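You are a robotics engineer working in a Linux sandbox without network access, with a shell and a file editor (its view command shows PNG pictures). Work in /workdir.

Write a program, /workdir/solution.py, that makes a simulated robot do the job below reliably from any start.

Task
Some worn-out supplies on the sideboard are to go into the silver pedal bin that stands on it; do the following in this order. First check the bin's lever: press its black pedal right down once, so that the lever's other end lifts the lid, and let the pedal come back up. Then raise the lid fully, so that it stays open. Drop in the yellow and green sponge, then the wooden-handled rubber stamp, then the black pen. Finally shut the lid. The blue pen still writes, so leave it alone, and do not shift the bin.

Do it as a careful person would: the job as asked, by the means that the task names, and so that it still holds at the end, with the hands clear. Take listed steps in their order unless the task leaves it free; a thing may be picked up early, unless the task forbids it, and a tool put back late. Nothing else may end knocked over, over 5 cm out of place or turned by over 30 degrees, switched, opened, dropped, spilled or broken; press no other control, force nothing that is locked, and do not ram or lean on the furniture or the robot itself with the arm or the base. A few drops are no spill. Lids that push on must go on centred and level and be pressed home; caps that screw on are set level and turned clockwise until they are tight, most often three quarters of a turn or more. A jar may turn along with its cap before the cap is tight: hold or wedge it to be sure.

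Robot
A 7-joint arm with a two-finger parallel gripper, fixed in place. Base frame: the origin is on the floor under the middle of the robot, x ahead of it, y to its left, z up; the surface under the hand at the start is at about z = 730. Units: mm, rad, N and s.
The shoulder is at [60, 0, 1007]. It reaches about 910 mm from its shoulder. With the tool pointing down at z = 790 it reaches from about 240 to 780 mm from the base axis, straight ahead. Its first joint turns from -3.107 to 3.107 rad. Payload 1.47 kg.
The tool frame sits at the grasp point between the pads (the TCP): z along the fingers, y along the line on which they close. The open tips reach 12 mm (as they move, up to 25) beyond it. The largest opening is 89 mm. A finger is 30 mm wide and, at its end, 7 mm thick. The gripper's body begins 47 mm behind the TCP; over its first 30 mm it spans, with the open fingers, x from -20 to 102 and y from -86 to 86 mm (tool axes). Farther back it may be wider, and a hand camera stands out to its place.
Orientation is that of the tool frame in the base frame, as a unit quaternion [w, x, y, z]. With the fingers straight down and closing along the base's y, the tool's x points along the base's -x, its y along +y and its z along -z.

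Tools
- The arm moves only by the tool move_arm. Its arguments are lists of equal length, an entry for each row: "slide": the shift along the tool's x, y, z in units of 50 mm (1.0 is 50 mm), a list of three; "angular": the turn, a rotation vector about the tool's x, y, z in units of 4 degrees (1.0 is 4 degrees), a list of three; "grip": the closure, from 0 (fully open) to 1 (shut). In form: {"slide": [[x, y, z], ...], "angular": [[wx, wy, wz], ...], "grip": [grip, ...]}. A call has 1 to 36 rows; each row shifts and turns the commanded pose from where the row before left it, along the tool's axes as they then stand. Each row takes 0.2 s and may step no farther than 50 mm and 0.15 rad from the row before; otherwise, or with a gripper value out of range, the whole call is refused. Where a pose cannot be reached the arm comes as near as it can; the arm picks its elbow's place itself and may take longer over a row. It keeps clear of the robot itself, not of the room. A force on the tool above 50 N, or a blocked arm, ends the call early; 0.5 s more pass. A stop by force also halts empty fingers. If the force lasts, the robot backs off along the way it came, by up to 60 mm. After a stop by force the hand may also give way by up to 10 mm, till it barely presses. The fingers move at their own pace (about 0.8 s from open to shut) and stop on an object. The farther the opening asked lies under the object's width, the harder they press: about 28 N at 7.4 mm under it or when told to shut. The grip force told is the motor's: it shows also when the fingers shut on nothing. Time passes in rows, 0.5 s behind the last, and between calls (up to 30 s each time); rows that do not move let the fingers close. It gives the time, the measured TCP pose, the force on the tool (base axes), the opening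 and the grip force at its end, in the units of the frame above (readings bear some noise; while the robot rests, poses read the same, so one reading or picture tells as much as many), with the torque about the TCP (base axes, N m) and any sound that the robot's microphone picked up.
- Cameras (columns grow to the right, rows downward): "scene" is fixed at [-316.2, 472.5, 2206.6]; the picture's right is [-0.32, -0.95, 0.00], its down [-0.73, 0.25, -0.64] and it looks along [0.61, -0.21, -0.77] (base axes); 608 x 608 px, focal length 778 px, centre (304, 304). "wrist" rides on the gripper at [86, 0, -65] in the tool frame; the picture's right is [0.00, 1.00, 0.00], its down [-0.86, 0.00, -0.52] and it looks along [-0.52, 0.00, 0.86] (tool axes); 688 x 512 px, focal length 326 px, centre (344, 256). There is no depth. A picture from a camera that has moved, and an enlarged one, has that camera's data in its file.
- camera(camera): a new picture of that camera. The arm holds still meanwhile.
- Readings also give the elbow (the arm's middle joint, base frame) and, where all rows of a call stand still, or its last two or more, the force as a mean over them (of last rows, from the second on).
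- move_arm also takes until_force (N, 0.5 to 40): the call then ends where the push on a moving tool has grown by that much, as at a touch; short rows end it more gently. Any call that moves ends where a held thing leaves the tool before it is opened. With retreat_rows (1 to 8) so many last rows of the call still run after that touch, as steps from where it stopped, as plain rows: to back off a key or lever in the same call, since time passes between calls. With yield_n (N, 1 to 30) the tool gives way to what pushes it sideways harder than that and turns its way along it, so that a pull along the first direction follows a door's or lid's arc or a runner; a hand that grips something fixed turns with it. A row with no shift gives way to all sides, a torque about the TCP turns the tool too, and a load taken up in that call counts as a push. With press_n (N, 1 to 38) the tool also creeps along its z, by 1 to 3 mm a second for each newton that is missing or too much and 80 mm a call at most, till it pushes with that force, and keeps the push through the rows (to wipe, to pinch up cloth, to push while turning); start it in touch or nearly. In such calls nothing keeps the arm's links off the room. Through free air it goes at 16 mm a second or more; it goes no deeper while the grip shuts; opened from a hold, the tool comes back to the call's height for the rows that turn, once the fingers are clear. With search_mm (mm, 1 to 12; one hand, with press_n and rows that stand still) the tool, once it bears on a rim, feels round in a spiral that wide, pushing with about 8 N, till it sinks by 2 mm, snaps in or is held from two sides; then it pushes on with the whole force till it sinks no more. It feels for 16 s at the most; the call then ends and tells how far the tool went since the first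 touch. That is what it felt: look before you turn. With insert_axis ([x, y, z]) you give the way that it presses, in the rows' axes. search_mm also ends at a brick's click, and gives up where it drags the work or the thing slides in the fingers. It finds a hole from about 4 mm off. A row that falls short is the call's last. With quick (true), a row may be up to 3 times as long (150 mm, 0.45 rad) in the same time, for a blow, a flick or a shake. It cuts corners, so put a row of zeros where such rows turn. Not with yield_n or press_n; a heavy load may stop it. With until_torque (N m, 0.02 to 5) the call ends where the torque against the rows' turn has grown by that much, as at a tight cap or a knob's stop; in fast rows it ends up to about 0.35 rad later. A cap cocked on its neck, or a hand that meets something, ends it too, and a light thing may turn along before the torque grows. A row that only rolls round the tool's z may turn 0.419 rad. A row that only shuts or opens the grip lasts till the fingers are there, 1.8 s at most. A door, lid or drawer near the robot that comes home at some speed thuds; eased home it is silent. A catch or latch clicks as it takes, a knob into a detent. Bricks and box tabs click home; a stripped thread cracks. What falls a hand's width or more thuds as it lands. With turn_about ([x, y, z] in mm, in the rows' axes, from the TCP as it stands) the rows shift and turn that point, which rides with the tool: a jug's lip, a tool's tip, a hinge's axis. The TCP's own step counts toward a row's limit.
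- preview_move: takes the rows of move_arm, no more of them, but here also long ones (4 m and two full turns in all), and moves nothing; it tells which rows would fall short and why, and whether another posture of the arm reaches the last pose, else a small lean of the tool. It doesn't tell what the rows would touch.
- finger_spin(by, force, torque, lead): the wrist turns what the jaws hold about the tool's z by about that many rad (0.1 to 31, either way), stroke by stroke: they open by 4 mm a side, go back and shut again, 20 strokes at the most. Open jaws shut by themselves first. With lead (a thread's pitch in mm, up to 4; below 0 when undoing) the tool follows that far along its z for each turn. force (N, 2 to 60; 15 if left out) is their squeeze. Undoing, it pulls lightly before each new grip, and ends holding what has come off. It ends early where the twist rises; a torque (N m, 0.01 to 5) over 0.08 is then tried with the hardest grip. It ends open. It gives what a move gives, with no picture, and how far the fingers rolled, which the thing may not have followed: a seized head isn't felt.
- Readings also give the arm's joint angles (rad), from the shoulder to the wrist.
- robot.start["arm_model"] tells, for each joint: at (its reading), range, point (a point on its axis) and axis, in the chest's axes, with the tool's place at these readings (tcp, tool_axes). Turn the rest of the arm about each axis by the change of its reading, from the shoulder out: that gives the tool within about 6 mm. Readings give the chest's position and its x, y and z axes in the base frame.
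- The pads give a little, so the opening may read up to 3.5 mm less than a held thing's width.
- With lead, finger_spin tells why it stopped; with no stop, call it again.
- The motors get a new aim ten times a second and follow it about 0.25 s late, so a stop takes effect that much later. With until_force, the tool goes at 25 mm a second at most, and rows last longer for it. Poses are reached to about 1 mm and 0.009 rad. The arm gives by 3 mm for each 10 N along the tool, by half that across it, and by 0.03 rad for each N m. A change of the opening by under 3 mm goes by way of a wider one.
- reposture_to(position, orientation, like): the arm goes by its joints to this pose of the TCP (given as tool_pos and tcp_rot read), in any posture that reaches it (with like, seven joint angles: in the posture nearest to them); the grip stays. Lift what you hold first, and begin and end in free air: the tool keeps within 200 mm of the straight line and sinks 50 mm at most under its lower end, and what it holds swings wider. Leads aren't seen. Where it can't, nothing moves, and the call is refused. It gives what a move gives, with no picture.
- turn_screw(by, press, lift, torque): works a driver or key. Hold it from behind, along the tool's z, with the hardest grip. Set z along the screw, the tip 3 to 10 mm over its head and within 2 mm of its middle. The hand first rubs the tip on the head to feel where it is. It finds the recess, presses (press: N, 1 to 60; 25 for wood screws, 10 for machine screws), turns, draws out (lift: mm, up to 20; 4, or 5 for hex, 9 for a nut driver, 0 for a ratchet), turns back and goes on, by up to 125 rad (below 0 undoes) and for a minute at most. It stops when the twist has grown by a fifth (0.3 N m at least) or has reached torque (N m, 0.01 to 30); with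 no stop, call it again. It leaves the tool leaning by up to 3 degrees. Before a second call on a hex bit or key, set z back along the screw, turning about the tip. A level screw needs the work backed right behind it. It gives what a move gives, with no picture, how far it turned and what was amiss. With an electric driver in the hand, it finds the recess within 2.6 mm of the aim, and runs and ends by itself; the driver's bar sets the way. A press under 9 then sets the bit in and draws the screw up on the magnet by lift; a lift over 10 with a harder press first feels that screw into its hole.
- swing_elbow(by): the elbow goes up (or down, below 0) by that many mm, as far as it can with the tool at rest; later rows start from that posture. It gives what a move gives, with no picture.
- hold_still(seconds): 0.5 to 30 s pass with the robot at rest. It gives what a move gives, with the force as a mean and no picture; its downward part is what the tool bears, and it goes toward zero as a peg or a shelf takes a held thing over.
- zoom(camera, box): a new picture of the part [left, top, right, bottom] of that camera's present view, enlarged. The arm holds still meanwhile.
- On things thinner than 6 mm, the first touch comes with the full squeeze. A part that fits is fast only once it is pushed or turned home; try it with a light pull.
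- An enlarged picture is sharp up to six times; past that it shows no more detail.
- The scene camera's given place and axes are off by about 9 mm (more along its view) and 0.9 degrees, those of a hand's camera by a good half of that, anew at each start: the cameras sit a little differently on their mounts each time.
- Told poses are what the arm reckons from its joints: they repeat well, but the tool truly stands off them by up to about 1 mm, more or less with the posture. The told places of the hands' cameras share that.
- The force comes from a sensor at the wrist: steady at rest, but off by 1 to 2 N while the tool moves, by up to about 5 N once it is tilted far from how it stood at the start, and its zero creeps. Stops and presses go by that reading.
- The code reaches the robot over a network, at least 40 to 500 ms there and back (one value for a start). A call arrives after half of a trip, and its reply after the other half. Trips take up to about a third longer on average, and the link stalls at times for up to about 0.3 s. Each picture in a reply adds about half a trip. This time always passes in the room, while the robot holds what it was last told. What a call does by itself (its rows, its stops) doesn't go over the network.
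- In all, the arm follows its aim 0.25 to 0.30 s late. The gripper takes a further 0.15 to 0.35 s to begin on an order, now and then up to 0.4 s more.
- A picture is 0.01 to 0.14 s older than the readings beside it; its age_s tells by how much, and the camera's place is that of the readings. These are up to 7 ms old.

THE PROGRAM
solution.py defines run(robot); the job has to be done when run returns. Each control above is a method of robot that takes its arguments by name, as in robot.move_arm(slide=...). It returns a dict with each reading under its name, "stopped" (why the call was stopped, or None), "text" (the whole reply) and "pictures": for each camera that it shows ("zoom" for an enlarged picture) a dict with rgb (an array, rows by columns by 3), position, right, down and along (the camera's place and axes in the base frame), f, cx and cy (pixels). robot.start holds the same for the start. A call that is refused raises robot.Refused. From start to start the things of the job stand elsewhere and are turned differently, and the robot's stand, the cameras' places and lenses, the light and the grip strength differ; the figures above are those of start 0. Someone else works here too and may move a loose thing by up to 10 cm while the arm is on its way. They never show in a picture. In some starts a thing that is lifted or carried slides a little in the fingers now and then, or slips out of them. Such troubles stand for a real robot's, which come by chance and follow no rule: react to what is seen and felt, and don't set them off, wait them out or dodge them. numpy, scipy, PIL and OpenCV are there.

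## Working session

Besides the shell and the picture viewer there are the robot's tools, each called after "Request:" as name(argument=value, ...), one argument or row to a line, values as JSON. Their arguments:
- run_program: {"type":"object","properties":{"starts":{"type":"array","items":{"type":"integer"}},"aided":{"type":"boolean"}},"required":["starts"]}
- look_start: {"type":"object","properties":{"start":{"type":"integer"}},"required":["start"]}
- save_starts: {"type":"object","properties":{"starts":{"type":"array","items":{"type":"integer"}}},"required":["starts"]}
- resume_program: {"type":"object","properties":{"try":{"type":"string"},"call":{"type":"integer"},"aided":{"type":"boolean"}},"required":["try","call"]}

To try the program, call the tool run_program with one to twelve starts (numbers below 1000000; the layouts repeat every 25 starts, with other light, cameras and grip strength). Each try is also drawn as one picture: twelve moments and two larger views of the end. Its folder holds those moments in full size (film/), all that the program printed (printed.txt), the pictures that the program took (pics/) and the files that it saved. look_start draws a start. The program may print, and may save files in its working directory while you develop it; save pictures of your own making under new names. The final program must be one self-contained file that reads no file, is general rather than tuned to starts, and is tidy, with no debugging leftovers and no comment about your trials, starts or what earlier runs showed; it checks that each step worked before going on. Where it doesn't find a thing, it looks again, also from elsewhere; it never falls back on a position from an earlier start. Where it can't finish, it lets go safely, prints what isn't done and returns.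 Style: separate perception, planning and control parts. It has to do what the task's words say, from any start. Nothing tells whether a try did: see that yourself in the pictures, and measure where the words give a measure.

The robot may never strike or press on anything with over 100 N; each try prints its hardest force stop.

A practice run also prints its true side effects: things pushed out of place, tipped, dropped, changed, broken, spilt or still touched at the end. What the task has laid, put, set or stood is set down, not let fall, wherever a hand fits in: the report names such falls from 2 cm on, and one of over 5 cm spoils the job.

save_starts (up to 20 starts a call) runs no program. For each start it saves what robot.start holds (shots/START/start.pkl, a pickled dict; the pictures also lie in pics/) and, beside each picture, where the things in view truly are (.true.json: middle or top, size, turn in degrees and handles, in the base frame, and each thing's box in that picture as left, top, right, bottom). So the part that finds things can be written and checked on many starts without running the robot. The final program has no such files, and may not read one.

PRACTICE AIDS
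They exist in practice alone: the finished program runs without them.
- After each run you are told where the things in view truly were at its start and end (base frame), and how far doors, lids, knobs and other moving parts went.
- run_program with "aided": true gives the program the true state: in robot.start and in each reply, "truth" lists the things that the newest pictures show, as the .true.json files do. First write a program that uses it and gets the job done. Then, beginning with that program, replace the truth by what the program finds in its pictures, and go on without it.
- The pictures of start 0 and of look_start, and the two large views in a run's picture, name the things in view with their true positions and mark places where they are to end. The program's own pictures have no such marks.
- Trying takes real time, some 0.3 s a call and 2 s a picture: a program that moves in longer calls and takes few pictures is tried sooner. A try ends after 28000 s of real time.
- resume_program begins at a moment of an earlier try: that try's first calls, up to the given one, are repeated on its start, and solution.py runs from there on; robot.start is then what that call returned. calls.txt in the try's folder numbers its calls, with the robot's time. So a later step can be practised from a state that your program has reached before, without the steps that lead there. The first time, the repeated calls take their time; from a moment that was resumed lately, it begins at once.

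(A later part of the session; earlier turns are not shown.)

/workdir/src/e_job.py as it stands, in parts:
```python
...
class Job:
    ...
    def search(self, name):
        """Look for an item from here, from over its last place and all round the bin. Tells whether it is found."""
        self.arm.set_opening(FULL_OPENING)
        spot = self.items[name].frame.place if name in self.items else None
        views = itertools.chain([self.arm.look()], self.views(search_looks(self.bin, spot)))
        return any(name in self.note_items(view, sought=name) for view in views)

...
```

Request:
run_program(
  starts=[200,201,202,203,204,205,206,207,208,209,210,211],
)

```text
start 200: the program ran to its end; ended at 251 s after 105 calls; force stops 0; side effects: none; picture: runs/014_start200/film.png
truly, at the start (base frame, mm): pedal middle [390.0, 300.0, 769.0], turned to -0.0 degrees (shut 0.0, open 6.0); pedal bin lid middle [539.0, 300.0, 1093.0], turned to -0.0 degrees (shut 0.0, open 94.0); sponge middle [410.0, 90.0, 746.0]; pedal bin middle [540.0, 300.0, 902.0], turned -90.0 degrees; rubber stamp middle [550.0, 90.0, 769.0], turned 90.0 degrees; pen middle [391.0, 475.0, 735.0], turned 90.0 degrees
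truly, at the end (base frame, mm): pedal middle [390.0, 300.0, 769.0], turned to -0.0 degrees (shut 0.0, open 6.0); pedal bin lid middle [539.0, 300.0, 1093.0], turned to -0.0 degrees (shut 0.0, open 94.0); pedal bin middle [540.0, 300.0, 902.0], turned -90.0 degrees
truly, parts that move: pedal turns from 0 (shut) to 6 (open) degrees: -0 at the start, -0 to 6.4 on the way, -0 at the end; pedal bin lid turns from 0 (shut) to 94 (open) degrees: -0 at the start, -0 to 94 on the way, -0 at the end; right sideboard door turns from 0 (shut) to 108 (open) degrees: 0 at the start, 0 to 0 on the way, 0 at the end; left supply cupboard door turns from 0 (shut) to 108 (open) degrees: 0 at the start, 0 to 0 on the way, 0 at the end; parcel scale tare button slides from 0 (shut) to 2 (open) mm: -0 at the start, -0 to -0 on the way, -0 at the end

start 201: the program ran to its end; ended at 273 s after 102 calls; force stops 0; side effects: none; picture: runs/014_start201/film.png
truly, at the start (base frame, mm): pedal middle [440.0, 250.0, 769.0], turned to -0.0 degrees (shut 0.0, open 6.0); pedal bin lid middle [589.0, 250.0, 1093.0], turned to -0.0 degrees (shut 0.0, open 94.0); sponge middle [460.0, 40.0, 746.0]; pedal bin middle [590.0, 250.0, 902.0], turned -90.0 degrees; rubber stamp middle [600.0, 40.0, 769.0], turned 90.0 degrees; pen middle [441.0, 425.0, 735.0], turned 90.0 degrees
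truly, at the end (base frame, mm): pedal middle [440.0, 250.0, 769.0], turned to -0.0 degrees (shut 0.0, open 6.0); pedal bin lid middle [589.0, 250.0, 1093.0], turned to -0.0 degrees (shut 0.0, open 94.0); pedal bin middle [590.0, 250.0, 902.0], turned -90.0 degrees
truly, parts that move: pedal turns from 0 (shut) to 6 (open) degrees: -0 at the start, -0 to 6.4 on the way, -0 at the end; pedal bin lid turns from 0 (shut) to 94 (open) degrees: -0 at the start, -0 to 94 on the way, -0 at the end; right sideboard door turns from 0 (shut) to 108 (open) degrees: 0 at the start, 0 to 0 on the way, 0 at the end; left supply cupboard door turns from 0 (shut) to 108 (open) degrees: 0 at the start, 0 to 0 on the way, 0 at the end

start 202: the program ran to its end; ended at 242 s after 101 calls; force stops 0; side effects: none; picture: runs/014_start202/film.png
truly, at the start (base frame, mm): pedal middle [390.0, 300.0, 769.0], turned to -0.0 degrees (shut 0.0, open 6.0); pedal bin lid middle [539.0, 300.0, 1093.0], turned to -0.0 degrees (shut 0.0, open 94.0); sponge middle [410.0, 90.0, 746.0]; pedal bin middle [540.0, 300.0, 902.0], turned -90.0 degrees; rubber stamp middle [550.0, 90.0, 769.0], turned 90.0 degrees; pen middle [391.0, 475.0, 735.0], turned 90.0 degrees
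truly, at the end (base frame, mm): pedal middle [390.0, 300.0, 769.0], turned to -0.0 degrees (shut 0.0, open 6.0); pedal bin lid middle [539.0, 300.0, 1093.0], turned to -0.0 degrees (shut 0.0, open 94.0); pedal bin middle [540.0, 300.0, 902.0], turned -90.0 degrees
truly, parts that move: pedal turns from 0 (shut) to 6 (open) degrees: -0 at the start, -0 to 6.3 on the way, -0 at the end; pedal bin lid turns from 0 (shut) to 94 (open) degrees: -0 at the start, -0 to 94 on the way, -0 at the end; right sideboard door turns from 0 (shut) to 108 (open) degrees: 0 at the start, 0 to 0 on the way, 0 at the end; left supply cupboard door turns from 0 (shut) to 108 (open) degrees: 0 at the start, 0 to 0 on the way, 0 at the end; parcel scale tare button slides from 0 (shut) to 2 (open) mm: -0 at the start, -0 to -0 on the way, -0 at the end

start 203: the program ran to its end; ended at 276 s after 101 calls; force stops 0; side effects: none; picture: runs/014_start203/film.png
truly, at the start (base frame, mm): pedal middle [390.0, 300.0, 769.0], turned to -0.0 degrees (shut 0.0, open 6.0); pedal bin lid middle [539.0, 300.0, 1093.0], turned to -0.0 degrees (shut 0.0, open 94.0); sponge middle [410.0, 90.0, 746.0]; pedal bin middle [540.0, 300.0, 902.0], turned -90.0 degrees; rubber stamp middle [550.0, 90.0, 769.0], turned 90.0 degrees; pen middle [391.0, 475.0, 735.0], turned 90.0 degrees
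truly, at the end (base frame, mm): pedal middle [390.0, 300.0, 769.0], turned to -0.0 degrees (shut 0.0, open 6.0); pedal bin lid middle [539.0, 300.0, 1093.0], turned to -0.0 degrees (shut 0.0, open 94.0); pedal bin middle [540.0, 300.0, 902.0], turned -90.0 degrees
truly, parts that move: pedal turns from 0 (shut) to 6 (open) degrees: -0 at the start, -0 to 6.4 on the way, -0 at the end; pedal bin lid turns from 0 (shut) to 94 (open) degrees: -0 at the start, -0 to 94 on the way, -0 at the end; right sideboard door turns from 0 (shut) to 108 (open) degrees: 0 at the start, 0 to 0 on the way, 0 at the end; left supply cupboard door turns from 0 (shut) to 108 (open) degrees: 0 at the start, 0 to 0 on the way, 0 at the end

start 204: the program ran to its end; ended at 54 s after 23 calls; force stops 0; side effects: none; picture: runs/014_start204/film.png
truly, at the start (base frame, mm): pedal middle [629.0, 148.0, 769.0], turned to -0.0 degrees (shut 0.0, open 6.0); pedal bin lid middle [735.0, 43.0, 1093.0], turned to -0.0 degrees (shut 0.0, open 94.0); sponge middle [495.0, -14.0, 746.0]; pedal bin middle [735.0, 42.0, 902.0], turned -135.0 degrees; rubber stamp middle [594.0, -113.0, 769.0], turned 45.0 degrees; pen middle [754.0, 271.0, 735.0], turned 45.0 degrees
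truly, at the end (base frame, mm): pedal middle [630.0, 149.0, 769.0], turned to -0.0 degrees (shut 0.0, open 6.0); pedal bin lid middle [735.0, 43.0, 1093.0], turned to -0.0 degrees (shut 0.0, open 94.0); sponge middle [495.0, -14.0, 746.0]; pedal bin middle [736.0, 42.0, 902.0], turned -135.0 degrees; rubber stamp middle [594.0, -113.0, 769.0], turned 45.0 degrees; pen middle [754.0, 271.0, 735.0], turned 45.0 degrees
truly, parts that move: pedal turns from 0 (shut) to 6 (open) degrees: -0 at the start, -0 to 0.3 on the way, -0 at the end; pedal bin lid turns from 0 (shut) to 94 (open) degrees: -0 at the start, -0 to 3.2 on the way, -0 at the end; right sideboard door turns from 0 (shut) to 108 (open) degrees: 0 at the start, 0 to 0 on the way, 0 at the end
Stopped: the pedal was not felt at its stop, after 0 mm. Not done: try the pedal, raise the lid, drop in the sponge, drop in the rubber stamp, drop in the black pen, shut the lid.

start 205: the program ran to its end; ended at 249 s after 105 calls; force stops 0; side effects: none; picture: runs/014_start205/film.png
truly, at the start (base frame, mm): pedal middle [390.0, 300.0, 769.0], turned to -0.0 degrees (shut 0.0, open 6.0); pedal bin lid middle [539.0, 300.0, 1093.0], turned to -0.0 degrees (shut 0.0, open 94.0); sponge middle [410.0, 90.0, 746.0]; pedal bin middle [540.0, 300.0, 902.0], turned -90.0 degrees; rubber stamp middle [550.0, 90.0, 769.0], turned 90.0 degrees; pen middle [391.0, 475.0, 735.0], turned 90.0 degrees
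truly, at the end (base frame, mm): pedal middle [390.0, 300.0, 769.0], turned to -0.0 degrees (shut 0.0, open 6.0); pedal bin lid middle [539.0, 300.0, 1093.0], turned to -0.0 degrees (shut 0.0, open 94.0); pedal bin middle [540.0, 300.0, 902.0], turned -90.0 degrees
truly, parts that move: pedal turns from 0 (shut) to 6 (open) degrees: -0 at the start, -0 to 6.4 on the way, -0 at the end; pedal bin lid turns from 0 (shut) to 94 (open) degrees: -0 at the start, -0 to 94 on the way, -0 at the end; right sideboard door turns from 0 (shut) to 108 (open) degrees: 0 at the start, 0 to 0 on the way, 0 at the end; left supply cupboard door turns from 0 (shut) to 108 (open) degrees: 0 at the start, 0 to 0 on the way, 0 at the end; parcel scale tare button slides from 0 (shut) to 2 (open) mm: -0 at the start, -0 to -0 on the way, -0 at the end

start 206: the program ran to its end; ended at 246 s after 102 calls; force stops 0; side effects: none; picture: runs/014_start206/film.png
truly, at the start (base frame, mm): pedal middle [559.0, -64.0, 769.0], turned to -0.0 degrees (shut 0.0, open 6.0); pedal bin lid middle [664.0, -169.0, 1093.0], turned to -0.0 degrees (shut 0.0, open 94.0); sponge middle [424.0, -226.0, 746.0]; pedal bin middle [665.0, -170.0, 902.0], turned -135.0 degrees; rubber stamp middle [523.0, -325.0, 769.0], turned 45.0 degrees; pen middle [683.0, 59.0, 735.0], turned 45.0 degrees
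truly, at the end (base frame, mm): pedal middle [559.0, -64.0, 769.0], turned to -0.0 degrees (shut 0.0, open 6.0); pedal bin lid middle [664.0, -169.0, 1093.0], turned to -0.0 degrees (shut 0.0, open 94.0); pedal bin middle [665.0, -170.0, 902.0], turned -135.0 degrees
truly, parts that move: pedal turns from 0 (shut) to 6 (open) degrees: -0 at the start, -0 to 6.4 on the way, -0 at the end; pedal bin lid turns from 0 (shut) to 94 (open) degrees: -0 at the start, -0 to 94 on the way, -0 at the end; right sideboard door turns from 0 (shut) to 108 (open) degrees: 0 at the start, 0 to 0 on the way, 0 at the end; left supply cupboard door turns from 0 (shut) to 108 (open) degrees: 0 at the start, 0 to 0 on the way, 0 at the end; parcel scale tare button slides from 0 (shut) to 2 (open) mm: -0 at the start, -0 to -0 on the way, -0 at the end

start 207: the program ran to its end; ended at 259 s after 105 calls; force stops 0; side effects: none; picture: runs/014_start207/film.png
truly, at the start (base frame, mm): pedal middle [390.0, 300.0, 769.0], turned to -0.0 degrees (shut 0.0, open 6.0); pedal bin lid middle [539.0, 300.0, 1093.0], turned to -0.0 degrees (shut 0.0, open 94.0); sponge middle [410.0, 90.0, 746.0]; pedal bin middle [540.0, 300.0, 902.0], turned -90.0 degrees; rubber stamp middle [550.0, 90.0, 769.0], turned 90.0 degrees; pen middle [391.0, 475.0, 735.0], turned 90.0 degrees
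truly, at the end (base frame, mm): pedal middle [390.0, 301.0, 769.0], turned to -0.0 degrees (shut 0.0, open 6.0); pedal bin lid middle [539.0, 300.0, 1093.0], turned to -0.0 degrees (shut 0.0, open 94.0); pedal bin middle [540.0, 300.0, 902.0], turned -90.0 degrees
truly, parts that move: pedal turns from 0 (shut) to 6 (open) degrees: -0 at the start, -0 to 6.4 on the way, -0 at the end; pedal bin lid turns from 0 (shut) to 94 (open) degrees: -0 at the start, -0 to 94 on the way, -0 at the end; right sideboard door turns from 0 (shut) to 108 (open) degrees: 0 at the start, 0 to 0 on the way, 0 at the end; left supply cupboard door turns from 0 (shut) to 108 (open) degrees: 0 at the start, 0 to 0 on the way, 0 at the end; parcel scale tare button slides from 0 (shut) to 2 (open) mm: -0 at the start, -0 to -0 on the way, -0 at the end

start 208: the program ran to its end; ended at 259 s after 101 calls; force stops 0; side effects: none; picture: runs/014_start208/film.png
truly, at the start (base frame, mm): pedal middle [390.0, 300.0, 769.0], turned to -0.0 degrees (shut 0.0, open 6.0); pedal bin lid middle [539.0, 300.0, 1093.0], turned to -0.0 degrees (shut 0.0, open 94.0); sponge middle [410.0, 90.0, 746.0]; pedal bin middle [540.0, 300.0, 902.0], turned -90.0 degrees; rubber stamp middle [550.0, 90.0, 769.0], turned 90.0 degrees; pen middle [391.0, 475.0, 735.0], turned 90.0 degrees
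truly, at the end (base frame, mm): pedal middle [390.0, 300.0, 769.0], turned to -0.0 degrees (shut 0.0, open 6.0); pedal bin lid middle [539.0, 300.0, 1093.0], turned to -0.0 degrees (shut 0.0, open 94.0); pedal bin middle [540.0, 300.0, 902.0], turned -90.0 degrees
truly, parts that move: pedal turns from 0 (shut) to 6 (open) degrees: -0 at the start, -0 to 6.4 on the way, -0 at the end; pedal bin lid turns from 0 (shut) to 94 (open) degrees: -0 at the start, -0 to 94 on the way, -0 at the end; right sideboard door turns from 0 (shut) to 108 (open) degrees: 0 at the start, 0 to 0 on the way, 0 at the end; left supply cupboard door turns from 0 (shut) to 108 (open) degrees: 0 at the start, 0 to 0 on the way, 0 at the end; parcel scale tare button slides from 0 (shut) to 2 (open) mm: -0 at the start, -0 to -0 on the way, -0 at the end

start 209: the program ran to its end; ended at 260 s after 105 calls; force stops 0; side effects: none; picture: runs/014_start209/film.png
truly, at the start (base frame, mm): pedal middle [390.0, 300.0, 769.0], turned to -0.0 degrees (shut 0.0, open 6.0); pedal bin lid middle [539.0, 300.0, 1093.0], turned to -0.0 degrees (shut 0.0, open 94.0); sponge middle [410.0, 90.0, 746.0]; pedal bin middle [540.0, 300.0, 902.0], turned -90.0 degrees; rubber stamp middle [550.0, 90.0, 769.0], turned 90.0 degrees; pen middle [391.0, 475.0, 735.0], turned 90.0 degrees
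truly, at the end (base frame, mm): pedal middle [390.0, 300.0, 769.0], turned to -0.0 degrees (shut 0.0, open 6.0); pedal bin lid middle [539.0, 300.0, 1093.0], turned to -0.0 degrees (shut 0.0, open 94.0); pedal bin middle [540.0, 300.0, 902.0], turned -90.0 degrees
truly, parts that move: pedal turns from 0 (shut) to 6 (open) degrees: -0 at the start, -0 to 6.4 on the way, -0 at the end; pedal bin lid turns from 0 (shut) to 94 (open) degrees: -0 at the start, -0 to 94 on the way, -0 at the end; right sideboard door turns from 0 (shut) to 108 (open) degrees: 0 at the start, 0 to 0 on the way, 0 at the end; left supply cupboard door turns from 0 (shut) to 108 (open) degrees: 0 at the start, 0 to 0 on the way, 0 at the end; parcel scale tare button slides from 0 (shut) to 2 (open) mm: -0 at the start, -0 to -0 on the way, -0 at the end

start 210: the program ran to its end; ended at 261 s after 105 calls; force stops 0; side effects: none; picture: runs/014_start210/film.png
truly, at the start (base frame, mm): pedal middle [390.0, 300.0, 769.0], turned to -0.0 degrees (shut 0.0, open 6.0); pedal bin lid middle [539.0, 300.0, 1093.0], turned to -0.0 degrees (shut 0.0, open 94.0); sponge middle [410.0, 90.0, 746.0]; pedal bin middle [540.0, 300.0, 902.0], turned -90.0 degrees; rubber stamp middle [550.0, 90.0, 769.0], turned 90.0 degrees; pen middle [391.0, 475.0, 735.0], turned 90.0 degrees
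truly, at the end (base frame, mm): pedal middle [390.0, 300.0, 769.0], turned to -0.0 degrees (shut 0.0, open 6.0); pedal bin lid middle [539.0, 300.0, 1093.0], turned to -0.0 degrees (shut 0.0, open 94.0); pedal bin middle [540.0, 300.0, 902.0], turned -90.0 degrees
truly, parts that move: pedal turns from 0 (shut) to 6 (open) degrees: -0 at the start, -0 to 6.3 on the way, -0 at the end; pedal bin lid turns from 0 (shut) to 94 (open) degrees: -0 at the start, -0 to 94 on the way, -0 at the end; right sideboard door turns from 0 (shut) to 108 (open) degrees: 0 at the start, 0 to 0 on the way, 0 at the end; left supply cupboard door turns from 0 (shut) to 108 (open) degrees: 0 at the start, 0 to 0 on the way, 0 at the end

start 211: the program ran to its end; ended at 283 s after 101 calls; force stops 0; side effects: none; picture: runs/014_start211/film.png
truly, at the start (base frame, mm): pedal middle [390.0, 300.0, 769.0], turned to -0.0 degrees (shut 0.0, open 6.0); pedal bin lid middle [539.0, 300.0, 1093.0], turned to -0.0 degrees (shut 0.0, open 94.0); sponge middle [410.0, 90.0, 746.0]; pedal bin middle [540.0, 300.0, 902.0], turned -90.0 degrees; rubber stamp middle [550.0, 90.0, 769.0], turned 90.0 degrees; pen middle [391.0, 475.0, 735.0], turned 90.0 degrees
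truly, at the end (base frame, mm): pedal middle [390.0, 300.0, 769.0], turned to -0.0 degrees (shut 0.0, open 6.0); pedal bin lid middle [539.0, 300.0, 1093.0], turned to -0.0 degrees (shut 0.0, open 94.0); pedal bin middle [540.0, 300.0, 902.0], turned -90.0 degrees
truly, parts that move: pedal turns from 0 (shut) to 6 (open) degrees: -0 at the start, -0 to 6.4 on the way, -0 at the end; pedal bin lid turns from 0 (shut) to 94 (open) degrees: -0 at the start, -0 to 94 on the way, -0 at the end; right sideboard door turns from 0 (shut) to 108 (open) degrees: 0 at the start, 0 to 0 on the way, 0 at the end; left supply cupboard door turns from 0 (shut) to 108 (open) degrees: 0 at the start, 0 to 0 on the way, 0 at the end
```

```bash
cd /workdir && cat runs/014_start204/log.txt | cut -c1-330; echo; grep -n "Arm.move" runs/013_start4/log.txt | sed -n 1,10p | cut -c1-330; python3 rep.py runs/014_* | grep -v step=0.15 | cut -c1-220
```

```text
Arm.look [0.0s] ()
Arm.look [0.0s] ()
Eyes.search_bin [0.9s] (735.6,38.7,141.4,lid 0.0)
Arm.reposture [0.0s] t=5.4 at [ 325.4   26.2 1229.1] w=88.8 F=[-0.2, 0.1, 0.1] 
Planner.rank [0.7s] 171 plans best 0.8 None
Arm.can_follow [0.0s] True
Arm.move [0.0s] n=3 step=36.0 {} -> None t=10.1 at [ 496.5  205.5 1187.4] w=88.8 F=[0.4, 0.6, 0.4] 
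Arm.look [0.0s] ()
Eyes.search_bin [0.9s] (731.9,38.5,134.3,lid 0.0)
Eyes.confirm_bin [0.1s] (732.1,38.5,134.3,lid 0.0) mount [-5.874e+00  5.994e+00  6.893e+00  0.000e+00  1.000e-03  8.000e-03
 -2.000e-03]
Eyes.find_item [0.1s] sponge: sponge(489.7,-15.6,133,w60,m0.97)
Eyes.find_item [0.1s] rubber stamp: rubber stamp(588.5,-116.8,395,w30.0,m0.83)
Eyes.find_item [0.4s] black pen: black pen(751.0,266.6,44,w10.0,m0.74)
Job.find_bin [3.4s] ==== () -> None
Arm.set_opening [0.0s] 0.0 t=14.3 at [ 495.9  205.2 1186.6] w=0.0 F=[-0.2, 0.1, 0.0] 
Planner.rank [0.6s] 77 plans best 8.6 
Arm.can_follow [0.0s] True
Arm.move [0.0s] n=2 step=36.0 {} -> None t=18.1 at [586.4 187.8 884.8] w=0.0 F=[0.0, 0.1, 0.0] 
Arm.look [0.0s] ()
Eyes.confirm_bin [0.2s] (735.9,39.8,134.7,lid 0.0) mount [-5.910e+00  4.639e+00  7.525e+00 -2.000e-03  1.100e-02  3.000e-03
 -7.000e-03]
Arm.move [0.0s] n=1 step=5.0 {'until_force': 8.0} -> None t=23.1 at [623.1 154.1 813.5] w=0.0 F=[-0.1, 0.1, 0.3] 
Arm.move [0.0s] n=1 step=1.5 {'until_force': 4.0} -> stopped in row 10: the force on the tool changed by as much as was asked; the commanded pose now lies on the row's line, as far along as the tool got t=25.7 at [622.8 154.4 803.6] w=0.0 F=[-0.3, -0.1, 0.6] 
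Arm.move [0.0s] n=1 step=2.5 {'until_force': 20.0, 'loaded': True} -> stopped in row 6: the force on the tool changed by as much as was asked; the commanded pose now lies on the row's line, as far along as the tool got t=27.7 at [623.5 155.2 803.2] w=0.0 F=[-1.4, 0.0, 2.9] ['heard: thud']
Arm.move [0.0s] n=1 step=1.5 {'until_force': 5.0, 'loaded': True} -> stopped in row 4: the force on the tool changed by as much as was asked; the commanded pose now lies on the row's line, as far along as the tool got t=29.3 at [623.1 155.  803.2] w=0.0 F=[-0.6, -0.1, 1.3] 
Arm.move [0.0s] n=1 step=1.5 {'until_force': 5.0, 'loaded': True} -> stopped in row 3: the force on the tool changed by as much as was asked; the commanded pose now lies on the row's line, as far along as the tool got t=30.7 at [623.2 154.5 803.5] w=0.0 F=[-0.3, -0.1, 0.6] 
Arm.move [0.0s] n=1 step=1.5 {'until_force': 5.0, 'loaded': True} -> stopped in row 4: the force on the tool changed by as much as was asked; the commanded pose now lies on the row's line, as far along as the tool got t=32.3 at [623.5 154.8 803.5] w=0.0 F=[-0.4, 0.1, 0.6] 
Arm.look [0.0s] ('scene',)
Eyes.mouth_looks_shut [0.0s] True
Arm.move [0.0s] n=1 step=1.5 {'loaded': True} -> None t=34.8 at [623.4 154.6 802. ] w=0.0 F=[-5.5, 0.9, 14.0] 
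Arm.move [0.0s] n=1 step=0.15 {'loaded': True} -> None t=47.2 at [624.1 153.5 803.5] w=0.0 F=[-0.3, 2.1, 4.2] 
Arm.move [0.0s] n=2 step=14.0 {} -> None t=49.6 at [587.9 184.9 883.6] w=0.0 F=[-0.1, 0.1, -0.3] 
Planner.rank [0.1s] 39 plans best 0.9 None
Arm.can_follow [0.0s] True
Arm.move [0.0s] n=2 step=36.0 {} -> None t=53.7 at [ 327.    25.6 1230.8] w=0.0 F=[0.0, -0.1, 0.2] 
Job.withdraw [0.2s] ==== () -> None

7:Arm.move [0.0s] n=3 step=36.0 {} -> None t=9.3 at [ 521.8  233.6 1188.7] w=88.8 F=[0.1, -0.5, 0.8] 
19:Arm.move [0.0s] n=1 step=36.0 {} -> None t=15.9 at [589.9 187.8 886.6] w=0.0 F=[-0.4, 0.0, 1.4] 
23:Arm.move [0.0s] n=1 step=5.0 {'until_force': 8.0} -> None t=20.6 at [621.8 153.1 812.9] w=0.0 F=[-0.2, -0.4, 1.5] 
24:Arm.move [0.0s] n=1 step=1.5 {'until_force': 4.0} -> stopped in row 11: the force on the tool changed by as much as was asked; the commanded pose now lies on the row's line, as far along as the tool got t=23.4 at [621.8 153.4 802.1] w=0.0 F=[-0.3, -0.5, 1.6] 
25:Arm.move [0.0s] n=1 step=2.5 {'until_force': 20.0, 'loaded': True} -> None t=25.5 at [622.9 154.3 793.2] w=0.0 F=[-4.5, -1.6, 14.4] 
26:Arm.move [0.0s] n=1 step=1.5 {'until_force': 5.0, 'loaded': True} -> stopped in row 14: the force on the tool changed by as much as was asked; the commanded pose now lies on the row's line, as far along as the tool got t=29.0 at [623.1 153.9 774.5] w=0.0 F=[0.5, -0.4, 4.1] ['heard: click']
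29:Arm.move [0.0s] n=1 step=1.5 {'loaded': True} -> None t=32.5 at [620.9 154.2 797.3] w=0.0 F=[-2.9, -1.2, 10.6] 
30:Arm.move [0.0s] n=1 step=0.15 {'loaded': True} -> None t=44.7 at [621.2 154.1 801.9] w=0.0 F=[0.2, 0.9, 5.0] 
31:Arm.move [0.0s] n=2 step=14.0 {} -> None t=47.0 at [589.9 185.3 882.6] w=0.0 F=[0.0, -0.3, 1.3] 
39:Arm.move [0.0s] n=4 step=36.0 {} -> None t=55.0 at [ 591.6  187.1 1116.2] w=45.6 F=[-0.8, -1.1, 2.5] 
## runs/014_start200 
    Job.pick_up [1.3s] ==== ('rubber stamp',) -> False
    Job.search [0.4s] ==== ('rubber stamp',) -> True
    lid ['93.5', '94.0', 'None', '0.0'] widths ['0.0', '23.2', '0.0', '31.3', '0.0', '9.9', '0.0']
## runs/014_start201 
    lid ['94.0', '94.0', 'None', '0.0'] widths ['0.0', '23.1', '0.0', '31.2', '0.0', '10.0', '0.0']
## runs/014_start202 
    lid ['93.5', '93.5', 'None', '0.0'] widths ['0.0', '22.8', '0.0', '31.2', '0.0', '10.1', '0.0']
## runs/014_start203 
    lid ['94.0', '93.5', 'None', '0.0'] widths ['0.0', '23.9', '0.0', '31.2', '0.0', '9.9', '0.0']
## runs/014_start204 Stopped: the pedal was not felt at its stop, after 0 mm. Not done: try the pedal, raise the lid, drop in the sponge, drop in the rubber stamp, drop in the black pen, shut the lid.
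    1 Arm.move [0.0s] n=1 step=2.5 {'until_force': 20.0, 'loaded': True} -> stopped in row 6:  t=27.7 at [623.5 155.2 803.2] w=0.0 F=[-1.4, 0.0, 2.9] ['heard: thud']
    lid [] widths ['0.0']
## runs/014_start205 
    Job.pick_up [1.3s] ==== ('rubber stamp',) -> False
    Job.search [0.4s] ==== ('rubber stamp',) -> True
    lid ['94.0', '94.0', 'None', '0.0'] widths ['0.0', '23.8', '0.0', '31.3', '0.0', '10.1', '0.0']
## runs/014_start206 
    6 Arm.move [0.0s] n=3 step=1.5 {'until_force': 8.0} -> None t=236.3 at [ 565.9  -67.5 1089.6] w=45.9 F=[-0.9, 1.8, -3.4] ['heard: thud']
    lid ['94.0', '94.0', 'None', '0.0'] widths ['0.0', '25.9', '0.0', '30.0', '0.0', '10.0', '0.0']
## runs/014_start207 
    1 Arm.move [0.0s] n=2 step=14.0 {} -> None t=48.7 at [336.7 301.2 881.3] w=0.0 F=[-0.1, 0.3, 0.1] ['heard: thud']
    Job.pick_up [1.2s] ==== ('rubber stamp',) -> False
    Job.search [0.4s] ==== ('rubber stamp',) -> True
    lid ['93.5', '93.5', 'None', '0.0'] widths ['0.0', '23.5', '0.0', '31.3', '0.0', '9.9', '0.0']
## runs/014_start208 
    lid ['94.0', '94.0', 'None', '0.0'] widths ['0.0', '25.9', '0.0', '30.8', '0.0', '10.0', '0.0']
## runs/014_start209 
    Job.pick_up [1.3s] ==== ('rubber stamp',) -> False
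    Job.search [0.4s] ==== ('rubber stamp',) -> True
    lid ['94.0', '94.0', 'None', '0.0'] widths ['0.0', '24.1', '0.0', '31.4', '0.0', '9.9', '0.0']
## runs/014_start210 
    Job.pick_up [1.3s] ==== ('rubber stamp',) -> False
    Job.search [0.5s] ==== ('rubber stamp',) -> True
    lid ['93.5', '93.5', 'None', '0.0'] widths ['0.0', '23.1', '0.0', '31.3', '0.0', '10.1', '0.0']
## runs/014_start211 
    lid ['94.0', '94.0', 'None', '0.0'] widths ['0.0', '34.0', '0.0', '31.4', '0.0', '9.9', '0.0']
```

View /workdir/runs/014_start204/film.png

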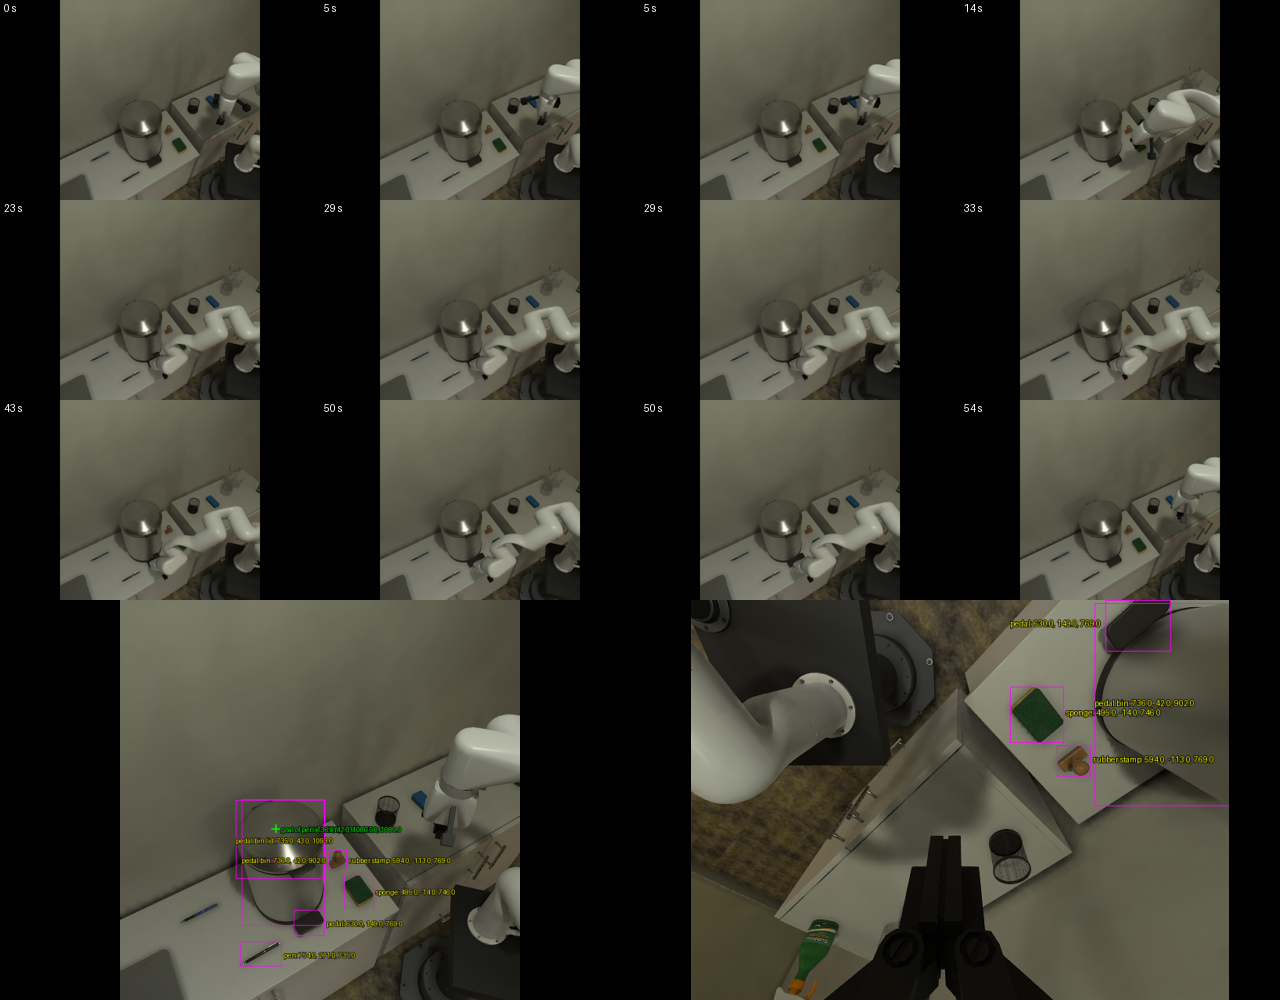

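```bash
cd /workdir && cat > pd.py <<'EOF'
import re,glob,sys
import numpy as np
for d in sorted(sum((glob.glob(f'runs/{p}_*') for p in sys.argv[1:]),[])):
    try: L=open(d+'/log.txt').read().splitlines()
    except FileNotFoundError: continue
    out=[];on=False
    for l in L:
        if l.startswith('Arm.move') and "step=1.5 {'until_force': 4.0}" in l and not out: on=True
        if l.startswith('Job.try_pedal'): break
        if on and l.startswith('Arm.move'):
            p=np.array(re.search(r'at \[([^\]]*)\]',l)[1].split(),float)
            F=np.array(eval(re.search(r'F=(\[[^\]]*\])',l)[1]))
            if not out: top=p
            row=re.search(r'row (\d+)',l)
            out.append(f"{top[2]-p[2]:5.1f}/{np.hypot(*(p-top)[:2]):.1f} F{F[2]:4.1f},{np.hypot(*F[:2]):.1f}{' r'+row[1] if row else ''}{' '+','.join(re.findall(r'thud|click',l)) if 'heard' in l else ''}")
    print(d[5:],' | '.join(out[:6]))
EOF
python3 pd.py 010 012 013 014; cat runs/014_start204/calls.txt | sed -n 8,22p | cut -c1-200
```

```text
010_start1   0.0/0.0 F 0.3,0.7 r11 |  11.7/0.2 F11.9,4.9 |  28.4/0.4 F 3.0,2.0 r14 click |   6.5/0.6 F 9.6,4.2 |   0.3/0.5 F 7.7,4.6 thud | -79.8/46.3 F-0.2,0.9
010_start17   0.0/0.0 F-0.1,0.4 r9 |  11.0/0.2 F12.6,5.7 |  27.6/0.9 F 2.1,1.0 r13 click |   6.8/0.4 F 9.1,2.2 |   0.1/0.3 F 6.2,2.9 thud | -78.7/48.5 F-0.4,0.8
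010_start23   0.0/0.0 F 0.7,0.4 r10 |  10.7/0.3 F12.9,5.6 |  27.9/1.0 F 2.7,1.3 r14 click |   5.1/1.3 F 9.7,2.3 |   0.1/1.0 F 6.6,1.7 | -80.2/50.0 F 0.1,0.1
010_start4   0.0/0.0 F 1.5,0.6 r12 |   8.6/1.2 F14.5,5.0 |  27.9/1.6 F 3.8,1.4 r15 click |   4.7/0.9 F10.7,2.0 |   0.0/0.6 F 5.1,0.1 | -80.0/47.8 F 1.0,0.4
010_start6   0.0/0.0 F 0.6,0.4 r9 |  11.2/0.2 F12.5,4.3 |  28.3/0.4 F 2.9,1.5 r14 click |   6.0/0.9 F 9.5,3.4 |   0.0/0.6 F 7.2,3.9 thud | -78.8/45.7 F 0.1,0.2
010_start8   0.0/0.0 F 0.5,0.5 r11 |  11.4/0.1 F11.7,4.6 |  28.2/0.5 F 3.1,1.6 r13 click |   6.1/0.6 F 8.8,3.5 |   0.2/0.4 F 7.5,4.9 thud | -79.8/45.3 F-0.7,0.3
012_start100   0.0/0.0 F-0.1,1.0 r9 |  12.1/0.1 F11.6,3.9 |  28.2/0.5 F 1.7,1.3 r13 click |   6.4/1.1 F 8.9,5.1 |   0.1/1.6 F 5.4,3.7 thud | -80.3/47.7 F-0.8,1.2
012_start101   0.0/0.0 F-0.1,0.4 r9 |  11.5/0.4 F11.7,4.4 |  27.7/0.9 F 2.5,0.6 r13 click |   6.8/0.5 F 9.1,1.6 |   0.0/0.3 F 6.8,2.7 | -78.7/48.7 F-0.4,0.8
012_start102   0.0/0.0 F 0.3,0.3 r10 |  11.9/0.3 F12.2,4.0 |  28.0/0.7 F 2.2,0.9 r13 click |   5.4/0.2 F 9.3,3.5 |   0.0/0.2 F 3.0,1.6 | -80.7/48.6 F-0.4,0.4
012_start103   0.0/0.0 F 0.6,0.7 r11 |  11.9/0.4 F12.5,5.2 |  27.9/0.4 F 2.3,0.9 r13 click |   6.1/1.0 F 9.6,1.2 |   0.3/1.0 F 5.7,2.7 thud | -79.5/46.1 F-0.2,0.3
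012_start104   0.0/0.0 F 0.2,0.1 r11 |   9.2/1.0 F13.3,5.1 |  28.1/0.4 F 2.7,1.5 r15 click |   6.2/1.0 F 9.2,4.0 |   0.0/0.2 F 5.3,3.3 | -79.1/45.9 F-0.1,0.2
012_start105   0.0/0.0 F 0.3,0.6 r10 |  11.7/0.2 F12.0,4.5 |  28.1/0.8 F 3.0,1.7 r14 click |   6.3/0.2 F 9.0,3.5 |   0.0/0.6 F 7.3,3.4 | -80.1/46.3 F-0.6,0.8
012_start106   0.0/0.0 F 0.0,0.5 r11 |  11.3/0.2 F12.4,4.5 |  28.2/0.5 F 2.8,1.9 r14 click |   5.8/0.6 F 9.5,4.7 |   0.2/1.4 F 4.2,2.1 | -80.4/46.5 F-0.2,0.1
012_start115   0.0/0.0 F 0.2,0.3 r10 |   7.9/0.1 F12.5,4.4 |  28.2/0.4 F 3.0,1.2 r15 click |   4.3/0.9 F 9.1,3.6 |   0.0/2.0 F 2.8,1.9 | -79.9/47.4 F-0.4,0.6
012_start116   0.0/0.0 F 0.8,0.3 r11 |   8.8/0.3 F13.0,5.0 |  28.0/0.6 F 2.9,1.1 r15 click |   4.8/0.9 F 9.9,2.6 |   0.1/0.8 F 5.2,2.0 | -79.3/46.7 F-0.1,0.1
012_start117   0.0/0.0 F 1.1,0.4 r10 |  11.2/0.1 F13.0,3.4 |  28.0/0.2 F 4.3,1.1 r13 click |   6.6/1.4 F10.0,3.7 |   0.1/0.5 F 8.2,3.5 thud | -79.1/49.6 F 0.7,0.5
012_start119   0.0/0.0 F 1.1,1.2 r11 |  11.3/0.3 F12.8,3.5 |  27.9/0.3 F 3.5,0.6 r13 click |   5.4/0.9 F 9.9,1.1 |   0.0/0.5 F 5.6,0.2 | -80.3/47.5 F 0.5,0.9
012_start123   0.0/0.0 F 0.3,0.2 r10 |  11.6/0.2 F12.0,4.1 |  28.4/0.6 F 3.0,1.6 r14 click |   8.0/1.0 F 9.4,4.5 |   0.2/0.4 F 8.5,4.5 thud | -79.2/44.1 F 0.0,0.0
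013_start107   0.0/0.0 F 0.5,1.0 r10 |  11.4/0.5 F12.7,5.1 |  27.7/0.2 F 3.5,1.8 r13 click |   7.0/1.1 F 9.4,1.7 |   0.1/0.9 F 8.6,3.0 thud | -79.3/50.4 F-0.1,0.5
013_start108   0.0/0.0 F 0.8,0.3 r11 |  11.5/0.2 F11.9,4.7 |  28.3/0.5 F 2.5,1.3 r13 click |   4.9/0.9 F 9.5,2.0 |   0.1/0.5 F 4.1,1.7 | -80.2/46.5 F 0.0,0.3
013_start116   0.0/0.0 F 0.7,0.3 r11 |   8.7/0.6 F13.3,4.8 |  27.7/0.8 F 3.3,0.9 r15 click |   4.9/1.9 F 9.8,3.9 |  -0.1/1.5 F 4.2,2.0 | -81.2/47.7 F 0.1,0.4
013_start123   0.0/0.0 F 0.5,0.2 r11 |  11.3/0.3 F12.5,4.4 |  28.1/0.9 F 3.4,1.5 r13 click |   6.4/0.5 F 9.6,2.4 |   0.2/0.5 F 8.0,4.2 thud | -79.2/45.6 F 0.1,0.0
013_start126   0.0/0.0 F 0.4,0.4 r11 |  11.5/0.1 F12.7,4.8 |  27.7/0.7 F 2.9,1.1 r13 click |   6.2/1.0 F 9.2,3.9 |   0.0/0.6 F 6.3,3.9 | -80.0/48.5 F 0.7,0.4
013_start129   0.0/0.0 F 0.1,0.3 r12 |   8.9/1.0 F12.6,4.7 |  27.8/0.9 F 2.2,0.1 r15 click |   5.0/0.8 F 9.7,3.7 |   0.1/0.6 F 5.6,1.7 | -79.1/47.3 F-0.2,0.3
013_start131   0.0/0.0 F 0.9,0.0 r10 |  11.0/0.2 F13.1,4.0 |  27.9/0.4 F 3.3,0.8 r14 click |   6.3/1.8 F 9.7,4.3 |   0.0/1.3 F 5.7,2.9 | -80.1/49.5 F 0.1,0.6
013_start140   0.0/0.0 F 0.6,1.1 r11 |   9.2/0.4 F13.2,4.8 |  28.0/0.7 F 2.6,1.3 r15 click |   4.1/0.9 F 9.4,2.6 |  -0.1/0.7 F 3.9,2.1 | -81.2/49.7 F 0.2,0.9
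013_start141   0.0/0.0 F 0.9,0.1 r11 |   9.3/0.6 F13.5,4.7 |  27.6/0.7 F 3.5,0.9 r15 click |   6.2/1.4 F 9.9,3.4 |   0.1/0.9 F 6.6,2.8 | -78.6/47.4 F 0.1,0.4
013_start4   0.0/0.0 F 1.6,0.6 r11 |   8.9/1.4 F14.4,4.8 |  27.6/1.4 F 4.1,0.6 r14 click |   4.8/1.2 F10.6,3.1 |   0.2/0.9 F 5.0,0.9 | -80.5/45.1 F 1.3,0.3
014_start200   0.0/0.0 F 0.8,0.6 r10 |  12.0/0.3 F12.4,4.5 |  28.3/0.6 F 2.9,1.1 r14 click |   4.7/1.4 F10.2,2.5 |   0.2/1.1 F 5.0,1.2 | -81.1/48.7 F 0.3,0.5
014_start201   0.0/0.0 F 0.8,0.5 r12 |  11.4/0.4 F12.8,4.0 |  28.3/0.3 F 3.4,0.9 r14 click |   6.0/0.4 F 9.7,3.4 |   0.0/1.3 F 5.2,2.5 thud | -80.3/45.3 F 0.2,0.6
014_start202   0.0/0.0 F 0.7,0.3 r10 |  12.1/0.1 F12.2,4.1 |  28.0/0.7 F 3.3,0.6 r14 click |   5.8/0.6 F 9.9,2.7 |   0.2/1.7 F 4.8,2.4 thud | -79.7/48.1 F 0.1,0.5
014_start203   0.0/0.0 F 0.6,0.8 r10 |  11.1/0.0 F12.3,3.0 |  27.7/0.6 F 3.1,1.8 r13 click |   6.2/1.8 F 9.3,3.1 |   0.3/1.2 F 7.8,2.9 | -80.2/48.8 F-0.1,0.9
014_start204   0.0/0.0 F 0.6,0.3 r10 |   0.4/1.1 F 2.9,1.4 r6 thud |   0.4/0.7 F 1.3,0.6 r4 |   0.1/0.4 F 0.6,0.3 r3 |   0.1/0.8 F 0.6,0.4 r4 |   1.6/0.6 F14.0,5.6
014_start205   0.0/0.0 F 0.8,0.5 r10 |  11.7/0.2 F13.0,4.3 |  28.0/0.3 F 3.9,1.3 r14 click |   5.4/1.1 F10.3,3.3 |   0.1/0.7 F 5.7,3.3 thud | -80.0/45.4 F 0.5,0.1
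014_start206   0.0/0.0 F-0.6,1.7 r11 |  10.7/0.3 F11.1,4.1 |  28.2/0.8 F 1.4,2.6 r14 click |   7.1/0.8 F 7.5,4.6 |  -0.1/0.5 F 5.1,3.4 thud | -79.3/45.8 F-2.0,1.5
014_start207   0.0/0.0 F 0.6,0.3 r10 |  11.6/0.3 F12.7,5.2 |  27.5/0.5 F 4.0,1.4 r13 click |   7.7/1.7 F 9.4,1.6 |   0.3/1.4 F10.5,5.1 | -77.4/50.7 F 0.1,0.3 thud
014_start208   0.0/0.0 F-0.3,0.9 r11 |  11.9/0.4 F11.2,3.7 |  28.2/0.6 F 2.1,0.8 r13 click |   6.8/1.2 F 8.6,3.7 |   0.3/0.8 F 7.4,4.1 | -79.6/45.3 F-0.7,1.0
014_start209   0.0/0.0 F 0.7,0.8 r9 |  11.2/0.3 F12.3,4.9 |  27.8/0.5 F 2.9,1.1 r13 click |   6.5/0.3 F 9.1,5.2 |  -0.1/1.2 F 5.6,2.2 | -81.5/46.5 F 0.1,0.6
014_start210   0.0/0.0 F 0.2,0.6 r10 |  11.6/0.3 F12.2,5.4 |  28.2/0.3 F 2.7,1.4 r13 click |   7.5/1.1 F 9.3,5.2 |   0.4/0.6 F 8.3,5.2 thud | -79.6/48.3 F-0.2,0.2
014_start211   0.0/0.0 F 0.0,0.9 r10 |  11.3/0.2 F11.7,5.4 |  27.9/0.3 F 2.7,2.2 r14 click |   6.4/0.1 F 8.8,5.4 |   0.2/1.3 F 5.7,4.4 | -81.1/48.8 F-0.4,1.0
8 15.2 s preview_move
9 18.1 s move_arm
10 18.3 s camera
11 23.1 s move_arm
12 25.7 s move_arm
13 27.7 s move_arm
14 29.3 s move_arm
15 30.7 s move_arm
16 32.3 s move_arm
17 32.5 s camera
18 34.8 s move_arm
19 42.8 s move_arm
20 47.2 s move_arm
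21 49.6 s move_arm
22 50.0 s preview_move
```

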